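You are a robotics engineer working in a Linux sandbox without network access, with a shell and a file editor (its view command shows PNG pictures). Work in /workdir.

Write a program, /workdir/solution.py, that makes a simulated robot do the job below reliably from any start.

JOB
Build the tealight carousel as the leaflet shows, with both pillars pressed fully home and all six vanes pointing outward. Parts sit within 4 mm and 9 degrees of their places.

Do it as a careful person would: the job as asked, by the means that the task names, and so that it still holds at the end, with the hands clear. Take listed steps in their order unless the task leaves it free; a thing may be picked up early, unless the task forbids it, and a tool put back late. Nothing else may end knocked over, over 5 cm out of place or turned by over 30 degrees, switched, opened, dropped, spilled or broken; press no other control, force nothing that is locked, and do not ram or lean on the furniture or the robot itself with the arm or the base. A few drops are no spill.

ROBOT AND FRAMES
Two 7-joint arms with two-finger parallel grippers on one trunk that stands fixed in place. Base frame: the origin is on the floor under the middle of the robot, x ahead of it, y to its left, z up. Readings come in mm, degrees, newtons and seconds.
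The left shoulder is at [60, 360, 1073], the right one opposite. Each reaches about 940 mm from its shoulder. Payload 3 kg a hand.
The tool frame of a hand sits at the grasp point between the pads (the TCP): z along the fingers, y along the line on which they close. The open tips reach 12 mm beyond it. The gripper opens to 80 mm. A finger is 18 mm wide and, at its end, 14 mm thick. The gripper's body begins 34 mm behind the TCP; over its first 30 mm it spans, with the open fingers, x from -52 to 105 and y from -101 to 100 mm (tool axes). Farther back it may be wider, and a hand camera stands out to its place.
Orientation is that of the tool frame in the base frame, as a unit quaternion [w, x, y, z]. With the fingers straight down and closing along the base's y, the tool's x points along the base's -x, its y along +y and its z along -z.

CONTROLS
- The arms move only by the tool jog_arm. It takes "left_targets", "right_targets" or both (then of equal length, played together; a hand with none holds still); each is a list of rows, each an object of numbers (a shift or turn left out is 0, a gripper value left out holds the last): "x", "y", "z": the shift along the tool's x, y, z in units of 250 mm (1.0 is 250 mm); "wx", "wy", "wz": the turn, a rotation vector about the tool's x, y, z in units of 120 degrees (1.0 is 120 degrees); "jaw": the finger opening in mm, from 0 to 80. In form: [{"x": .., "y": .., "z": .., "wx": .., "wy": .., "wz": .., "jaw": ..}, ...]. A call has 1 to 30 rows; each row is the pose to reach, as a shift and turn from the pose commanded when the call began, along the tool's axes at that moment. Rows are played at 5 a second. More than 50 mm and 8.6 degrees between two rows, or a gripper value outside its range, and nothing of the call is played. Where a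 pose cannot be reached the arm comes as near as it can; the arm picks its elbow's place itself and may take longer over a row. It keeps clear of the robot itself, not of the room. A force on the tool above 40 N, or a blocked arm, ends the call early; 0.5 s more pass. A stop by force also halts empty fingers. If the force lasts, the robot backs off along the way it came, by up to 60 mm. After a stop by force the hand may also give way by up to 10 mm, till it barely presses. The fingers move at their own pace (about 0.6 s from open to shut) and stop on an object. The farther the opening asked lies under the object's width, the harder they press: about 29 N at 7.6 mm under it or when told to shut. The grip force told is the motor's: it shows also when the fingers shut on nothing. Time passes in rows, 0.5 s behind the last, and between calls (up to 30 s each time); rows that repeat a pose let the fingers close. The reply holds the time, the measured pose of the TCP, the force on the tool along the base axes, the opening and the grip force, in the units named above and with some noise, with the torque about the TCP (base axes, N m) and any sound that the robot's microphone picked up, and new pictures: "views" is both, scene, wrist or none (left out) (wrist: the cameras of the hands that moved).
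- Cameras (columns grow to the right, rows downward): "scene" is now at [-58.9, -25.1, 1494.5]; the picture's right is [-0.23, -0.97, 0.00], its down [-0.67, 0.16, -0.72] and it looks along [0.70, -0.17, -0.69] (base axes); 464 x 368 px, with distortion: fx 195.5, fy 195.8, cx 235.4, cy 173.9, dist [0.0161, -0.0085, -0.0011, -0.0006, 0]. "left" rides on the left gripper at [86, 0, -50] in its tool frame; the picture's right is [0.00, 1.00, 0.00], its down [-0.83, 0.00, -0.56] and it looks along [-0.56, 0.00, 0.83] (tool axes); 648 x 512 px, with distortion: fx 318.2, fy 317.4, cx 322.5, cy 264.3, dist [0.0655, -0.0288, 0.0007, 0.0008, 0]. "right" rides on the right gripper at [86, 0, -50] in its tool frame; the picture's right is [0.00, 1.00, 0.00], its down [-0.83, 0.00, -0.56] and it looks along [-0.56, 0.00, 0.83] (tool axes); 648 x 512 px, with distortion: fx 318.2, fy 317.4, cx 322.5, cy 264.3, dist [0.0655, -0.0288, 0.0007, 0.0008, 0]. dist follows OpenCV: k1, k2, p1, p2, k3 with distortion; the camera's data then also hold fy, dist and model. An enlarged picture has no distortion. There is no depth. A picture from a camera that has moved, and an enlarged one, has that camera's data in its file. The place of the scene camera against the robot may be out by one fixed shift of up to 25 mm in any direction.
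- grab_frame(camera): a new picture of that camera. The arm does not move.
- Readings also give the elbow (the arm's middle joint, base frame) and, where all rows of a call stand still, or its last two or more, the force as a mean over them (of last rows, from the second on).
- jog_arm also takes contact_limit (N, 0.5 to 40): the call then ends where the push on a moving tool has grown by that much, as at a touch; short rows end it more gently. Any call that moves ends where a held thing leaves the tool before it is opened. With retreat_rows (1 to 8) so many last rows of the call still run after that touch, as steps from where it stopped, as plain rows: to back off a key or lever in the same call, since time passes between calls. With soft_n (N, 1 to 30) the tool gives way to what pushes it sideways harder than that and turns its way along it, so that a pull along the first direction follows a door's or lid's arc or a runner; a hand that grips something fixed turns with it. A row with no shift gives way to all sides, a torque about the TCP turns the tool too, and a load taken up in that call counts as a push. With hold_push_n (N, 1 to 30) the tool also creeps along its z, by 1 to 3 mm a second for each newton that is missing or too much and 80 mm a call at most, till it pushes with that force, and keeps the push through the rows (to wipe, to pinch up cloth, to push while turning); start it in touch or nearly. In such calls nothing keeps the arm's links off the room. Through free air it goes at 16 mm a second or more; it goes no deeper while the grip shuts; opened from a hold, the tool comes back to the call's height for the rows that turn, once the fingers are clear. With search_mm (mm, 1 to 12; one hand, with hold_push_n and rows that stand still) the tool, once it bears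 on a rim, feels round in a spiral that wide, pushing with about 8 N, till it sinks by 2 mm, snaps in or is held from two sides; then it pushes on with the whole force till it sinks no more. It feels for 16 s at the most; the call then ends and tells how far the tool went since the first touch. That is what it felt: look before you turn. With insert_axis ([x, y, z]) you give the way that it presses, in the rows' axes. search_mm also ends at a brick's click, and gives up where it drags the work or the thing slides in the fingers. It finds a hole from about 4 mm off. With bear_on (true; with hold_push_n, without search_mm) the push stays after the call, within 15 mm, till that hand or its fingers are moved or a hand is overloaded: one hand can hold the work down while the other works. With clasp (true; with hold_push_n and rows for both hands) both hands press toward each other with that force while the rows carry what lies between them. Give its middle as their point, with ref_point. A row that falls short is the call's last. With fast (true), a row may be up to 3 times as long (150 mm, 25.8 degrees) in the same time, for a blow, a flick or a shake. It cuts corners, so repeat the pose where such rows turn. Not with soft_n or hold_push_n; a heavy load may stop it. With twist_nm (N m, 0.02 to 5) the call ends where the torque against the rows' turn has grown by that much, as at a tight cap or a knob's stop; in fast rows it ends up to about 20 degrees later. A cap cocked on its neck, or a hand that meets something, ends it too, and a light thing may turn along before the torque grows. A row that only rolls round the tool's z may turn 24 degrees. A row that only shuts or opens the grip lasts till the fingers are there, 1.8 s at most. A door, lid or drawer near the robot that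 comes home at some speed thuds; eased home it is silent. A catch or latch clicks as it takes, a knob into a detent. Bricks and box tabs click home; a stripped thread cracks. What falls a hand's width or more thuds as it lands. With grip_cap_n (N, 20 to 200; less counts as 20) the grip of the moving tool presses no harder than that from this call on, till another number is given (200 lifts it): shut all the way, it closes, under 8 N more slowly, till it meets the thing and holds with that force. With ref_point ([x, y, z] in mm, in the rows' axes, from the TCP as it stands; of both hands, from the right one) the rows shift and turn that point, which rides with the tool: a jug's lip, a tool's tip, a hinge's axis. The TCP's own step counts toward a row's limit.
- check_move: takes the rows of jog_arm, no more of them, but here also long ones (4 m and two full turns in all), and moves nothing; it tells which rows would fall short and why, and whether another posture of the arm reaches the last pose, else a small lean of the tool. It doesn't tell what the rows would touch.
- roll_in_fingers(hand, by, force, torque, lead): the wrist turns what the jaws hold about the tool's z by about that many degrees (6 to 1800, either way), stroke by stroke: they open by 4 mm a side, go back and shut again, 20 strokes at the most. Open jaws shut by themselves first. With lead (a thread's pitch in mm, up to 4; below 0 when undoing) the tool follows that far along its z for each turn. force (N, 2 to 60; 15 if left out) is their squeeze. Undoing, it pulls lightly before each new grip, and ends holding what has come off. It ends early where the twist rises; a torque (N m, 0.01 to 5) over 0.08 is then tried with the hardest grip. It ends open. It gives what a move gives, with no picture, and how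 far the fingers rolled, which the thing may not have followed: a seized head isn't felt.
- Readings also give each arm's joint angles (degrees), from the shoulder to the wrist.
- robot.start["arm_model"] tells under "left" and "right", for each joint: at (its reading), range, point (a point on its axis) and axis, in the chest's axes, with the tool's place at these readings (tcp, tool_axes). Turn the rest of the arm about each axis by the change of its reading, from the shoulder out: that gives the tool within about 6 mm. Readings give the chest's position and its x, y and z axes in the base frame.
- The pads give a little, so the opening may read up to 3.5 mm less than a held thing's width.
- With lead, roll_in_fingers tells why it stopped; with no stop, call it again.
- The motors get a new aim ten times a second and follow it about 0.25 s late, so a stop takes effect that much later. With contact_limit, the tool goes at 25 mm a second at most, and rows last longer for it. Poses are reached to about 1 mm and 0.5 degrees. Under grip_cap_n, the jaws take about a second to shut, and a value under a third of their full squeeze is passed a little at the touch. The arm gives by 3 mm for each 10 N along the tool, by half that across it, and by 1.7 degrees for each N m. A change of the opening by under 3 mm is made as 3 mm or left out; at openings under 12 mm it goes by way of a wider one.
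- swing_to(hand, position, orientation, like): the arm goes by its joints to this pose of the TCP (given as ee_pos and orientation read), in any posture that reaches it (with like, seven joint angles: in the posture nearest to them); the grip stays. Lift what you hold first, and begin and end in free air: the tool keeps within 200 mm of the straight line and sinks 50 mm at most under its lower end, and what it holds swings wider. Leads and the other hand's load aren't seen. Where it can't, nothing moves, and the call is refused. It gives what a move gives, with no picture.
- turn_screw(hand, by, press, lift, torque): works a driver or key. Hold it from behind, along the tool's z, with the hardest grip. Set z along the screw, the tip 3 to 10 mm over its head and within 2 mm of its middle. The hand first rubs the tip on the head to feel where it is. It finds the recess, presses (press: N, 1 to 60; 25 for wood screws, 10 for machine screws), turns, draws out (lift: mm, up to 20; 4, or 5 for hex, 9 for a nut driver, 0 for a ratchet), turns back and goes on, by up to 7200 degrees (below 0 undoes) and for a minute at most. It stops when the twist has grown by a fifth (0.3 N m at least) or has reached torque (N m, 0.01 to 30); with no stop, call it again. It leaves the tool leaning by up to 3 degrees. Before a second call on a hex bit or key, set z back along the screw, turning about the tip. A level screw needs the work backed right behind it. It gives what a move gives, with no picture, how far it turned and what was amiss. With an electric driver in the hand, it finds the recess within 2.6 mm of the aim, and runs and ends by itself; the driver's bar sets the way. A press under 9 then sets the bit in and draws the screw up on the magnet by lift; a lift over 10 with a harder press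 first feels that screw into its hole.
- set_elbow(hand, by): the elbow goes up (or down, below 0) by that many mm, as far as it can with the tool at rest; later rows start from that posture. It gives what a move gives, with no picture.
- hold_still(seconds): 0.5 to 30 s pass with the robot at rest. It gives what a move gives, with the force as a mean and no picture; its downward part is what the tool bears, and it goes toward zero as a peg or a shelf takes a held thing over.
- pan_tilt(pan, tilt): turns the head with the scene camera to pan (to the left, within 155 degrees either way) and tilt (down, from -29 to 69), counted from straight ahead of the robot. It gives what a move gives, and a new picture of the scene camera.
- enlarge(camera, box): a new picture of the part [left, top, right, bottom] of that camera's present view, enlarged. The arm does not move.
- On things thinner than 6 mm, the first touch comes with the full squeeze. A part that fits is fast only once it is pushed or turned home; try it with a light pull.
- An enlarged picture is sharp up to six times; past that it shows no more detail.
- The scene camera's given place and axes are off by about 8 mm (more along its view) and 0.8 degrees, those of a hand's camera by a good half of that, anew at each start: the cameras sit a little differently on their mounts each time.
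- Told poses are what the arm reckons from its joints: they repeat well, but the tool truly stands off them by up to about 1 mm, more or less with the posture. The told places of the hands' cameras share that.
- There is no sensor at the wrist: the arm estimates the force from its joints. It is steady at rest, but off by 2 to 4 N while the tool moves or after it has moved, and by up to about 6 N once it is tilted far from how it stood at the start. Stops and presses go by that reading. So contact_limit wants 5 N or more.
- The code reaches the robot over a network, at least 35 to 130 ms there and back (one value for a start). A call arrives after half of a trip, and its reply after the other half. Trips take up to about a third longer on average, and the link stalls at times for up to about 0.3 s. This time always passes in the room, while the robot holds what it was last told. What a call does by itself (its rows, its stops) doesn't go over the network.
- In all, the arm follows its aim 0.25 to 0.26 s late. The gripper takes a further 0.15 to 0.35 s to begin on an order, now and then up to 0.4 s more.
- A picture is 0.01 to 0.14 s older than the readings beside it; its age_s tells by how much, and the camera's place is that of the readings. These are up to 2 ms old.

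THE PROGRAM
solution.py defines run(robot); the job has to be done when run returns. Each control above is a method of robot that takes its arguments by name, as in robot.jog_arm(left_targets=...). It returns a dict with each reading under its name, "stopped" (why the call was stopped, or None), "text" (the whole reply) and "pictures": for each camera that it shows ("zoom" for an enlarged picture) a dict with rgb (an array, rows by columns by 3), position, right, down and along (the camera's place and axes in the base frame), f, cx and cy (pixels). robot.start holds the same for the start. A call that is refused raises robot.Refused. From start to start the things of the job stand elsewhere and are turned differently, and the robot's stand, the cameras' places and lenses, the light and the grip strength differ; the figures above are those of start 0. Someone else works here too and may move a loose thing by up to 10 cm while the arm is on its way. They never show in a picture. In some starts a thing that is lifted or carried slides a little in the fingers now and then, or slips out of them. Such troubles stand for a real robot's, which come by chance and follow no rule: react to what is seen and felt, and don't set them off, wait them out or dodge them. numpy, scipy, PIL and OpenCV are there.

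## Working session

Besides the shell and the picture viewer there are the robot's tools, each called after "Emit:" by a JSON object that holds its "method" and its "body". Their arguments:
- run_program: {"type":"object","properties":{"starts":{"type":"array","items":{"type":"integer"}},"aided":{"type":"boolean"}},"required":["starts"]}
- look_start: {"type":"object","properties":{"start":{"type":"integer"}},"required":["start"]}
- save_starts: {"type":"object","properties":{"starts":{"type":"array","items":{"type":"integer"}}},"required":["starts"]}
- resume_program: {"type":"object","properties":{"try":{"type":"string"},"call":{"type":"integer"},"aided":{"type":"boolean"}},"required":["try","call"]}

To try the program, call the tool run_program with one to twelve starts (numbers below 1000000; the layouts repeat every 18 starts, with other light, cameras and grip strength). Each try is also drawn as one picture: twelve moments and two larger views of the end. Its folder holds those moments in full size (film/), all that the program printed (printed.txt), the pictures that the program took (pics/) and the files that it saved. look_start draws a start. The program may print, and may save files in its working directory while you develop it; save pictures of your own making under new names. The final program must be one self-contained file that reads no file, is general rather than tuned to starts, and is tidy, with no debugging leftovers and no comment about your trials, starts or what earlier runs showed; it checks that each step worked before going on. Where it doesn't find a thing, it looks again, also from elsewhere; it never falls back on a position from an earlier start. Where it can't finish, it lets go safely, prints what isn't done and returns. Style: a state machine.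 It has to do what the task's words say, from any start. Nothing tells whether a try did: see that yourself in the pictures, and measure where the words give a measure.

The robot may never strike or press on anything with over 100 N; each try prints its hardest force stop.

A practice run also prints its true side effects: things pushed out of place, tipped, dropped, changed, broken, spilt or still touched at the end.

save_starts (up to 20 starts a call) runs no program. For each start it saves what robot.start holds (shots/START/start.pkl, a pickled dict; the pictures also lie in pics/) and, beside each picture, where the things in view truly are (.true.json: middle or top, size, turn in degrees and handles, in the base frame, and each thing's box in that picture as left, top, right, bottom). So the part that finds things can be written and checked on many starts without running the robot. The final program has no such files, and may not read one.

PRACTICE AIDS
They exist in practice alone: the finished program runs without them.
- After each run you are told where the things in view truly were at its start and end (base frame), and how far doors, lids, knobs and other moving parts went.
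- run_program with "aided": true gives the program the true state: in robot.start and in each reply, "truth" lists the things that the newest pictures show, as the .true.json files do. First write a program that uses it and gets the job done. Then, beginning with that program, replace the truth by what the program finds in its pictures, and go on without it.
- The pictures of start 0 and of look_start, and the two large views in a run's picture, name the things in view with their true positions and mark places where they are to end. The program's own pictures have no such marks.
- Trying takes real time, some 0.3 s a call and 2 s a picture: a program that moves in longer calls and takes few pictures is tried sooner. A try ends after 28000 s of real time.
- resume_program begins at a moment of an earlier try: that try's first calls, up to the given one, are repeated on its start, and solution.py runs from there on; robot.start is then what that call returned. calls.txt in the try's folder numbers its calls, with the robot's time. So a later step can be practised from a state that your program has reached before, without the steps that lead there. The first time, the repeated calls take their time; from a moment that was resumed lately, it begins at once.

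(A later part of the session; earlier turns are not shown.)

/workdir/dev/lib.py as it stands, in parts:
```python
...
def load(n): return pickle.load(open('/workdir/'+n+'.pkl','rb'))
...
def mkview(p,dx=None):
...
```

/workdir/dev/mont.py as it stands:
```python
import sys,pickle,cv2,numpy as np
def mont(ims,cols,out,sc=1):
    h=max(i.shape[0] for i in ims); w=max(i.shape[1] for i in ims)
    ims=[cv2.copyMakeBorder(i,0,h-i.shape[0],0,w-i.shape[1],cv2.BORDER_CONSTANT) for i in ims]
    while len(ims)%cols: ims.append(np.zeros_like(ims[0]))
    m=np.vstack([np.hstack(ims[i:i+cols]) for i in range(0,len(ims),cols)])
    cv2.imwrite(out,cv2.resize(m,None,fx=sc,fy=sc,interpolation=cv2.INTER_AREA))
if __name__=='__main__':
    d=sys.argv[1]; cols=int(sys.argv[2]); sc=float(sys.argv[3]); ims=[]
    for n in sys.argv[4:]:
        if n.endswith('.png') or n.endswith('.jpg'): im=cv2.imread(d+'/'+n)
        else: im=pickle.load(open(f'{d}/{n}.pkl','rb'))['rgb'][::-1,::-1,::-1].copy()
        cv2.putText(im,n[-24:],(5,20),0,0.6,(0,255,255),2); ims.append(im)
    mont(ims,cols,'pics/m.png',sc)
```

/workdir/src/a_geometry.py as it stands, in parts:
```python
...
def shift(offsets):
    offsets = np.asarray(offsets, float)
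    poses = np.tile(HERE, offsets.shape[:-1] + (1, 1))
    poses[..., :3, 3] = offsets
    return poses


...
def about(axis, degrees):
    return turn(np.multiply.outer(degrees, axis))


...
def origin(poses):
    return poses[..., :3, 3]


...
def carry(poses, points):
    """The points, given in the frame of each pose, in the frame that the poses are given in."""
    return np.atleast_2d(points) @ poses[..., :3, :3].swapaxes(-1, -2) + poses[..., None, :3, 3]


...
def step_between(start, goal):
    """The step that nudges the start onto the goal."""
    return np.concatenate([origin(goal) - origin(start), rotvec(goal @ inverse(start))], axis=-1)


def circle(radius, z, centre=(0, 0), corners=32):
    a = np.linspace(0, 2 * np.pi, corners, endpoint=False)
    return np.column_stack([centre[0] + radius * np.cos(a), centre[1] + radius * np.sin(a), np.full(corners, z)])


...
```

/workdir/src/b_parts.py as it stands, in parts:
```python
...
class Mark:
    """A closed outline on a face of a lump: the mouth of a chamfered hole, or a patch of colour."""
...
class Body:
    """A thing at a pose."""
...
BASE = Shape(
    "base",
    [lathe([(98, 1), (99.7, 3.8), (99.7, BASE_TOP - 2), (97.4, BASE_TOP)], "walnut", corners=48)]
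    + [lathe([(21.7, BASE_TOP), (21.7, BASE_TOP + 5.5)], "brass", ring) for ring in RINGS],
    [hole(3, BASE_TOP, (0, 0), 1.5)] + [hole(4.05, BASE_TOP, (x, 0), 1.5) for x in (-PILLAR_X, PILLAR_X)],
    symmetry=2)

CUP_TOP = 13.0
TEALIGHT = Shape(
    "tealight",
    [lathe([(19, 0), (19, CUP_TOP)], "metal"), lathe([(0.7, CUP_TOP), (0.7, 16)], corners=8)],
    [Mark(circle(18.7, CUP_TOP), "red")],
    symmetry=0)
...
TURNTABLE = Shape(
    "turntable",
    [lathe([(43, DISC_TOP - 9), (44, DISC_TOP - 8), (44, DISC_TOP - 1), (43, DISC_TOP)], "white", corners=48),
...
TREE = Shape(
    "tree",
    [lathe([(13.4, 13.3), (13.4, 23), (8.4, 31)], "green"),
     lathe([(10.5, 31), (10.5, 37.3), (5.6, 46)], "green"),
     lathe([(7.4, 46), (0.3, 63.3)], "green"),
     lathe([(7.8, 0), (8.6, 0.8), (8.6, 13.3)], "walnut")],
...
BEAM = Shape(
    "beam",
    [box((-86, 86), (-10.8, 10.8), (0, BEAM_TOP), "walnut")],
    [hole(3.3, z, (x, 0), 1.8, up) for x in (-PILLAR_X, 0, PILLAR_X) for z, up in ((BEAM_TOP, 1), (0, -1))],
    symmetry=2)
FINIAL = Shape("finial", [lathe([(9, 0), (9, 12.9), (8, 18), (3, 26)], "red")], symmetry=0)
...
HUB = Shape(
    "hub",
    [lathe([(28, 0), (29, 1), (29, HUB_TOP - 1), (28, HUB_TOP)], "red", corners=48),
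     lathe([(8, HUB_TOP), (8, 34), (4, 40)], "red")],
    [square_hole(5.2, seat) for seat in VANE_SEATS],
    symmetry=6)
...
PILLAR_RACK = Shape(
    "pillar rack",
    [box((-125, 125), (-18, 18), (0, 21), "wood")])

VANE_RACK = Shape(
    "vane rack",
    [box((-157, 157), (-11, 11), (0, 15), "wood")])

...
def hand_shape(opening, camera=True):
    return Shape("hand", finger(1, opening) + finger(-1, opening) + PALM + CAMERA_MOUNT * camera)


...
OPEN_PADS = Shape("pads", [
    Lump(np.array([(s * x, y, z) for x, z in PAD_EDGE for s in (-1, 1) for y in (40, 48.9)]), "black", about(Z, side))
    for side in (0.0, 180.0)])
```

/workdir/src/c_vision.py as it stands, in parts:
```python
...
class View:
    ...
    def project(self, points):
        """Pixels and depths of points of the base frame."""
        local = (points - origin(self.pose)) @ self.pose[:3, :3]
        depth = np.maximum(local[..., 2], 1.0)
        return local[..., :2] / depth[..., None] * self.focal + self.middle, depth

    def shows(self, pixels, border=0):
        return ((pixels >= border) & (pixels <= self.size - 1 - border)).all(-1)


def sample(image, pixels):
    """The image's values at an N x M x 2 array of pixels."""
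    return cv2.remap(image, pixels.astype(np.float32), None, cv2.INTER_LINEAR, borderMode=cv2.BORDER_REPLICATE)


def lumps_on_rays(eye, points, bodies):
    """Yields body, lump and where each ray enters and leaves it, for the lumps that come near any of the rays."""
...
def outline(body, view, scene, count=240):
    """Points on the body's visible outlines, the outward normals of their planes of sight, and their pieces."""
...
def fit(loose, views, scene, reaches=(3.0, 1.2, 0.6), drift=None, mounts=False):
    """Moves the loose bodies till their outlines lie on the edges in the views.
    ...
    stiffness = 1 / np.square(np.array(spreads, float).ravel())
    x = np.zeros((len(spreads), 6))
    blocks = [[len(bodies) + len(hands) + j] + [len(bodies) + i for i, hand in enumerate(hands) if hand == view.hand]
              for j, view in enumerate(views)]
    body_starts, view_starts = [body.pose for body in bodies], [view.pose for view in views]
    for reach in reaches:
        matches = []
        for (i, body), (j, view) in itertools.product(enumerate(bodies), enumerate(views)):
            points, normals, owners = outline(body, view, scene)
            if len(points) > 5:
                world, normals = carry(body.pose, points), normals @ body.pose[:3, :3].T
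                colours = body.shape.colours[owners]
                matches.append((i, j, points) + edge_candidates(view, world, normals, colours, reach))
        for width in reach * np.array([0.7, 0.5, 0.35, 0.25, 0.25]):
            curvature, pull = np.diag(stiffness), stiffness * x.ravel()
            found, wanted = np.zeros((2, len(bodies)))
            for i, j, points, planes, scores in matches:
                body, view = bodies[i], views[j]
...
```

View /workdir/pics/m.png

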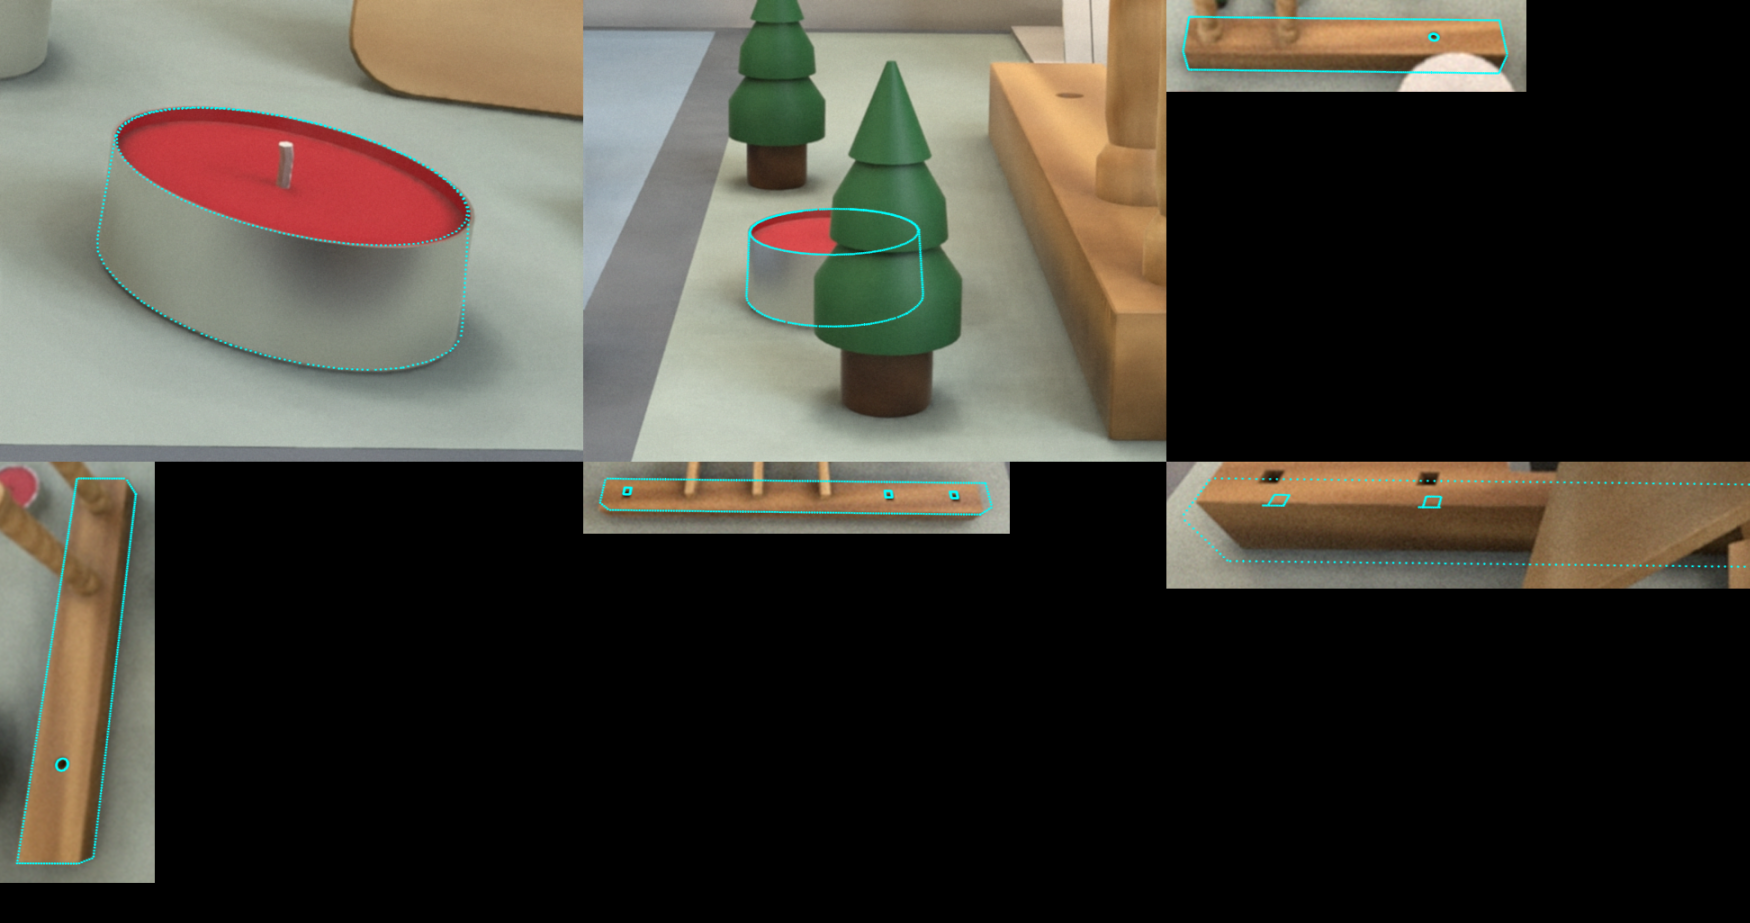

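```bash
cd /workdir; python3 - <<'E'
p='src/b_parts.py'; t=open(p).read()
t=t.replace('CUP_TOP = 13.0','CUP_TOP = 14.5').replace('Mark(circle(18.7, CUP_TOP)','Mark(circle(18.6, CUP_TOP)')
t=t.replace('[box((-125, 125), (-18, 18), (0, 21), "wood")]','[box((-124, 124), (-17.5, 17.5), (0, 24), "wood")]').replace('(-157, 157), (-11, 11), (0, 15)','(-155, 155), (-11, 11), (0, 20)')
open(p,'w').write(t)
p='src/c_vision.py'; t=open(p).read()
t=t.replace("""            points, normals, owners = outline(body, view, scene)
            if len(points) > 5:""","""            if body.shape is OPEN_PADS and body is not view.pads:
                continue
            points, normals, owners = outline(body, view, scene)
            if len(points) > 5:""")
open(p,'w').write(t)
E
cat >> dev/lib.py <<'E'
def truth(s):
    seen={}
    for f in glob.glob(f'/workdir/shots/{s}/pics/*.true.json'):
        for t in json.load(open(f))['things']: seen[(t['name'],tuple(t['centre']))]=t
    return list(seen.values())
UP={'carousel base':BASE,'cross beam':BEAM,'finial':FINIAL,'fir tree':TREE,'rotor hub':HUB,'scented tealight':TEALIGHT}
def survey(s,m=None):
    vs=[mkview(f'surv/{s}/s{i}',m) for i in range(9)]
    for v in vs: v.pads=Body(OPEN_PADS,v.tool); v.blockers=[Body(hand_shape(80,False),v.tool)]
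    return vs
E
cat > dev/t6.py <<'E'
exec(open('/workdir/dev/lib.py').read())
out={}
for s in range(18):
    vs=survey(s); T=truth(s); dy=50*(s in(5,12,15))
    B=[Body(UP[t['name']],shift(t['centre'][:2]+[740])@about(Z,float(t['yaw']))) for t in T if t['name'] in UP]
    R=[Body(PILLAR_RACK,shift((792,-25+dy,740))),Body(VANE_RACK,shift((750,-413+dy,740)))]
    for v in vs: v.blockers=[]
    loose={b:(.7,.7,.3,.01,.01,1) for b in B}; loose.update({v.pads:(.1,.1,.1,.05,.05,.05) for v in vs})
    sup,m=fit(loose,vs,B,(12,8,5,3,2),mounts=True)
    print(s,{h:step_between(HERE,k) for h,k in m.items()},np.round([sup[b] for b in B],1),round(np.mean([sup[v.pads] for v in vs]),2))
    out[s]=(m,[(b.shape.name,b.pose) for b in B])
pickle.dump(out,open('dev/cal18.pkl','wb'))
E
time python3 dev/t6.py
```

```text
0 {'left': array([ 2.51,  2.43, -6.67,  0.23,  0.21, -0.4 ]), 'right': array([ 4.07,  2.7 , -7.22, -0.21, -0.12, -0.53])} [0.9 0.8 0.8 0.8 0.7 0.9 0.9 0.7 1.  0.9 0.9] 0.95
1 {'left': array([-3.32, -3.74, -5.47, -0.12, -0.18, -0.12]), 'right': array([-0.36,  1.2 , -8.95, -0.31,  0.35,  0.14])} [0.9 0.8 0.9 0.9 0.8 1.  0.9 0.9 1.  1.  0.9] 0.96
2 {'left': array([-4.7 , -4.06, -8.07, -0.31, -0.46, -0.04]), 'right': array([ 3.07, -2.13,  5.38,  0.07,  0.17, -0.18])} [0.9 0.8 0.8 0.8 0.8 1.  1.  1.  1.  0.9 0.9] 0.97
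3 {'left': array([ 1.7 , -1.58,  9.42, -0.37,  0.03, -0.45]), 'right': array([-1.55,  1.9 ,  7.37,  0.63,  0.1 , -0.14])} [0.9 0.8 0.8 0.9 0.8 1.  0.8 1.  0.9 1.  0.9] 0.96
4 {'left': array([ 2.76,  2.95, -4.51,  0.54, -0.29,  0.32]), 'right': array([  1.86,   3.8 , -10.5 ,  -0.09,   0.  ,   0.13])} [0.9 0.8 0.7 0.8 0.8 1.  1.  0.9 1.  0.8 0.8] 0.95
5 {'left': array([-3.36, -1.81,  1.88, -0.18,  0.23, -0.53]), 'right': array([-3.65, -1.58, -4.4 ,  0.26, -0.25, -0.7 ])} [0.9 0.8 0.8 0.8 0.8 0.9 0.9 0.8 1.  0.8 0.8] 0.96
6 {'left': array([ 0.85, -2.43,  4.41,  0.01, -0.01,  0.16]), 'right': array([  2.  ,   2.25, -10.71,   0.24,  -0.1 ,   0.6 ])} [0.9 0.8 0.8 0.8 0.8 0.9 1.  1.  0.8 1.  0.9] 0.96
7 {'left': array([ 0.64, -2.07,  1.16,  0.47, -0.25, -0.58]), 'right': array([-3.33,  0.58, -0.48, -0.48,  0.47,  0.06])} [0.9 0.8 0.8 0.8 0.8 1.  0.9 1.  0.9 1.  1. ] 0.97
8 {'left': array([ 1.17, -4.62,  3.17,  0.66,  0.31,  0.18]), 'right': array([-3.58,  0.88, -1.51,  0.05,  0.14,  0.27])} [0.8 0.7 0.8 0.8 0.8 1.  0.9 0.9 1.  0.9 0.9] 0.82
9 {'left': array([-1.75,  5.88,  3.62, -0.11, -0.03,  0.21]), 'right': array([ 1.59,  0.09,  4.73,  0.43,  0.06, -0.26])} [0.9 0.8 0.8 0.8 0.8 0.9 1.  1.  1.  0.9 0.9] 0.95
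10 {'left': array([-2.81, -2.26, -2.85, -0.54,  0.3 ,  0.22]), 'right': array([-2.37,  3.29,  6.28, -0.11, -0.13, -0.22])} [0.9 0.8 0.8 0.8 0.8 1.  0.9 1.  0.9 1.  0.9] 0.96
11 {'left': array([ 0.78,  1.43,  6.12,  0.16, -0.27, -0.45]), 'right': array([ 1.92,  0.52,  2.47, -0.36,  0.29,  0.43])} [0.9 0.8 0.8 0.8 0.7 1.  0.9 0.9 0.9 1.  0.8] 0.96
12 {'left': array([ 1.4 , -0.42,  2.05,  0.28, -0.  ,  0.06]), 'right': array([-3.96,  0.15,  4.65, -0.29,  0.59,  0.17])} [0.8 0.8 0.8 0.8 0.8 0.9 1.  0.9 0.9 0.9 0.9] 0.97
13 {'left': array([-3.46, -1.71, -2.27, -0.11,  0.21,  0.33]), 'right': array([ 2.18, -1.29, -4.9 ,  0.21,  0.09, -0.01])} [0.9 0.8 0.8 0.8 0.8 0.9 0.9 0.9 0.9 0.9 0.9] 0.97
14 {'left': array([-3.19, -2.53,  9.76,  0.73,  0.05,  0.01]), 'right': array([-2.8 ,  1.66,  7.27,  0.22,  0.92,  0.5 ])} [0.9 0.8 0.8 0.9 0.8 1.  0.9 1.  1.  1.  0.9] 0.97
15 {'left': array([ 6.52,  1.49,  0.72, -0.51,  0.31, -0.04]), 'right': array([-2.63,  3.58, -4.59,  0.13,  0.22, -0.06])} [0.9 0.8 0.8 0.9 0.8 0.9 0.9 1.  0.8 0.9 0.9] 0.95
16 {'left': array([ 3.83,  3.01, -2.36,  0.17,  0.14, -0.34]), 'right': array([ 2.11,  2.13,  2.56,  0.2 ,  0.08, -0.32])} [0.9 0.8 0.8 0.8 0.8 1.  1.  0.9 0.9 1.  0.9] 0.95
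17 {'left': array([-2.17,  2.61,  1.73,  0.24, -0.16,  0.34]), 'right': array([ 2.05,  1.34,  0.8 ,  0.16, -0.03,  0.01])} [0.9 0.8 0.9 0.8 0.8 1.  0.9 1.  1.  1.  0.9] 0.97
real	0m30.154s
user	0m30.002s
sys	0m0.302s
```

```bash
cd /workdir; cat > dev/t7.py <<'E'
exec(open('/workdir/dev/lib.py').read())
cal=pickle.load(open('dev/cal18.pkl','rb')); SH={s.name:s for s in UP.values()}
rng=np.random.default_rng(0); D={}
for s in range(18):
    m,B=cal[s]; vs=survey(s,m); dy=50*(s in(5,12,15)); B=[Body(SH[n],p) for n,p in B]
    B+=[Body(PILLAR_RACK,shift((792,-25+dy,740))),Body(VANE_RACK,shift((750,-413+dy,740)))]+[Body(PILLAR,shift((x,-25+dy,764))) for x in(689,749)]
    for t in truth(s):
        if t['name']=='vane' and t['tilt']<6: B.append(Body(VANE,shift((t['centre'][0],-412+dy,760))@about(Z,-90.)@about(Y,3.)))
        if t['name']=='turntable' and t['tilt']<6: B.append(Body(TURNTABLE,shift(np.array(t['centre'])-(0,0,105))))
    for v in vs:
        if s==5 and v is vs[4]: continue
        L=np.log(cv2.GaussianBlur(v.rgb,(0,0),1)+3)
        def col(P):
            u,_=v.project(P); k=v.shows(u,5)
            for o,l,e,lv in lumps_on_rays(origin(v.pose),P,B+v.blockers): k&=~((lv>e)&(e<0.96))
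            return sample(L,u[None])[0][k]
        g=lambda x,y,z:np.c_[rng.uniform(*x,300),rng.uniform(*y,300),np.full(300,z)]
        mat=col(g((570,900),(-600+dy,50+dy),740))
        if len(mat)<30: continue
        w=np.median(mat,0)
        def add(n,c): D.setdefault(n,[]).append(np.c_[c-w,np.full(len(c),s),c])
        add('mat',mat); add('blue',col(g((570,650),(130+dy,200+dy),740))); add('stripe',col(g((570,900),(76+dy,84+dy),740)))
        add('wall',col(np.c_[rng.uniform(600,900,200),np.full(200,-655+dy),rng.uniform(760,900,200)]))
        add('leaflet',col(np.c_[np.full(200,960),rng.uniform(-440,-60,200)+dy,rng.uniform(770,800,200)]))
        for b in B:
            n=b.shape.name
            P={'base':g((-60,60),(-30,30),24),'beam':g((10,60),(-7,7),10),'tealight':g((-9,9),(-9,9),14),'finial':g((-3,3),(-3,3),12)[:30],'tree':g((-4,4),(-4,4),26)[:40],'hub':g((-13,13),(-13,13),16),'pillar rack':g((-20,50),(-10,10),24),'vane rack':g((-140,140),(-5,5),17),
               'pillar':np.c_[rng.uniform(-3,3,(60,2)),rng.uniform(20,110,60)],'vane':carry(BLADE,g((45,80),(-7,7),0)),'turntable':g((-20,20),(15,32),32)}[n]
            add(n,col(carry(b.pose,P)))
D={k:np.concatenate(v) for k,v in D.items()}; pickle.dump(D,open('dev/col.pkl','wb'))
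im=np.zeros((800,1300,3),'u1')+255; cols=[(0,160,0),(255,0,0),(128,128,128),(200,200,0),(0,0,0),(0,50,120),(0,0,100),(0,0,255),(200,0,200),(0,100,0),(100,100,255),(0,140,255),(0,200,255),(150,200,0),(255,150,100),(255,0,255)]
for (k,c),co in zip(D.items(),cols):
    a=c[:,0]-c[:,1]; b=c[:,1]-c[:,2]; l=c[:,:3].mean(1); q=lambda x:np.percentile(x,[2,10,50,90,98])
    print('%-12s'%k,'a',q(a),'b',q(b),'l',q(l))
    i=rng.integers(0,len(c),1500)
    for x,y in zip(a[i],b[i]): cv2.circle(im,(int(450+x*500),int(550-y*500)),1,co,-1)
    cv2.putText(im,k,(int(450+np.median(a)*500),int(550-np.median(b)*500)),0,0.6,(0,0,0),2)
cv2.imwrite('pics/m.png',im)
c=D['mat']; print([np.median(c[c[:,3]==s][:,4:]@np.array([[1,0],[-1,1],[0,-1]]),0) for s in range(18)])
E
time python3 dev/t7.py
```

```text
mat          a [-0.06 -0.04 -0.01  0.21  0.37] b [-0.07 -0.04 -0.01  0.14  0.35] l [-0.96 -0.47 -0.    0.15  0.21]
blue         a [-0.11 -0.1  -0.06 -0.04 -0.  ] b [-0.19 -0.18 -0.15 -0.13 -0.11] l [-0.26 -0.06  0.08  0.18  0.22]
stripe       a [-0.05 -0.02  0.02  0.05  0.78] b [-0.16 -0.13 -0.09 -0.05  0.02] l [-0.77 -0.47 -0.28 -0.17 -0.1 ]
wall         a [0.02 0.04 0.06 0.07 0.09] b [-0.05 -0.03 -0.01  0.    0.01] l [-0.07 -0.01  0.08  0.15  0.18]
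leaflet      a [0.01 0.03 0.06 0.29 0.5 ] b [-0.09 -0.07 -0.04  0.16  0.28] l [-1.05 -0.73  0.19  0.29  0.35]
base         a [0.3  0.33 0.4  0.45 0.47] b [0.08 0.12 0.24 0.31 0.35] l [-0.82 -0.75 -0.6  -0.43 -0.34]
tealight     a [0.7  0.85 1.06 1.23 1.29] b [-0.22 -0.19 -0.15 -0.12 -0.08] l [-0.68 -0.61 -0.48 -0.32 -0.16]
finial       a [0.88 0.99 1.07 1.14 1.18] b [-0.04 -0.    0.05  0.1   0.14] l [-1.17 -1.04 -0.9  -0.75 -0.63]
tree         a [-0.66 -0.62 -0.57 -0.51 -0.29] b [0.26 0.32 0.39 0.46 0.49] l [-1.28 -1.18 -1.03 -0.88 -0.77]
beam         a [0.21 0.26 0.34 0.41 0.44] b [-0.02  0.04  0.12  0.22  0.26] l [-0.75 -0.65 -0.47 -0.28 -0.17]
hub          a [0.63 0.73 0.98 1.35 1.5 ] b [-0.15 -0.09 -0.02  0.1   0.2 ] l [-1.55 -1.3  -0.75 -0.44 -0.34]
pillar rack  a [0.05 0.13 0.28 0.32 0.34] b [-0.05  0.03  0.31  0.35  0.37] l [-0.38 -0.25 -0.11  0.01  0.33]
vane rack    a [0.25 0.28 0.32 0.36 0.38] b [0.21 0.25 0.33 0.39 0.44] l [-0.71 -0.52 -0.31 -0.13 -0.03]
pillar       a [0.2  0.22 0.26 0.3  0.33] b [0.24 0.27 0.33 0.39 0.42] l [-0.53 -0.45 -0.3  -0.16 -0.09]
vane         a [0.18 0.2  0.23 0.26 0.27] b [0.2  0.22 0.26 0.3  0.32] l [-0.09 -0.05  0.03  0.11  0.15]
turntable    a [0.01 0.03 0.06 0.08 0.11] b [-0.08 -0.05 -0.03 -0.01  0.02] l [-0.18  0.2   0.35  0.42  0.46]
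[array([-0.  ,  0.09]), array([0.01, 0.13]), array([-0.01,  0.14]), array([0.06, 0.13]), array([0.08, 0.16]), array([-0.03,  0.11]), array([-0.05,  0.06]), array([-0.01,  0.12]), array([0.  , 0.12]), array([-0.  ,  0.12]), array([0.  , 0.12]), array([-0.05,  0.09]), array([-0.02,  0.14]), array([-0.02,  0.09]), array([0. , 0.1]), array([-0.01,  0.12]), array([-0.01,  0.12]), array([-0.04,  0.13])]
real	0m9.414s
user	0m9.230s
sys	0m0.327s
```

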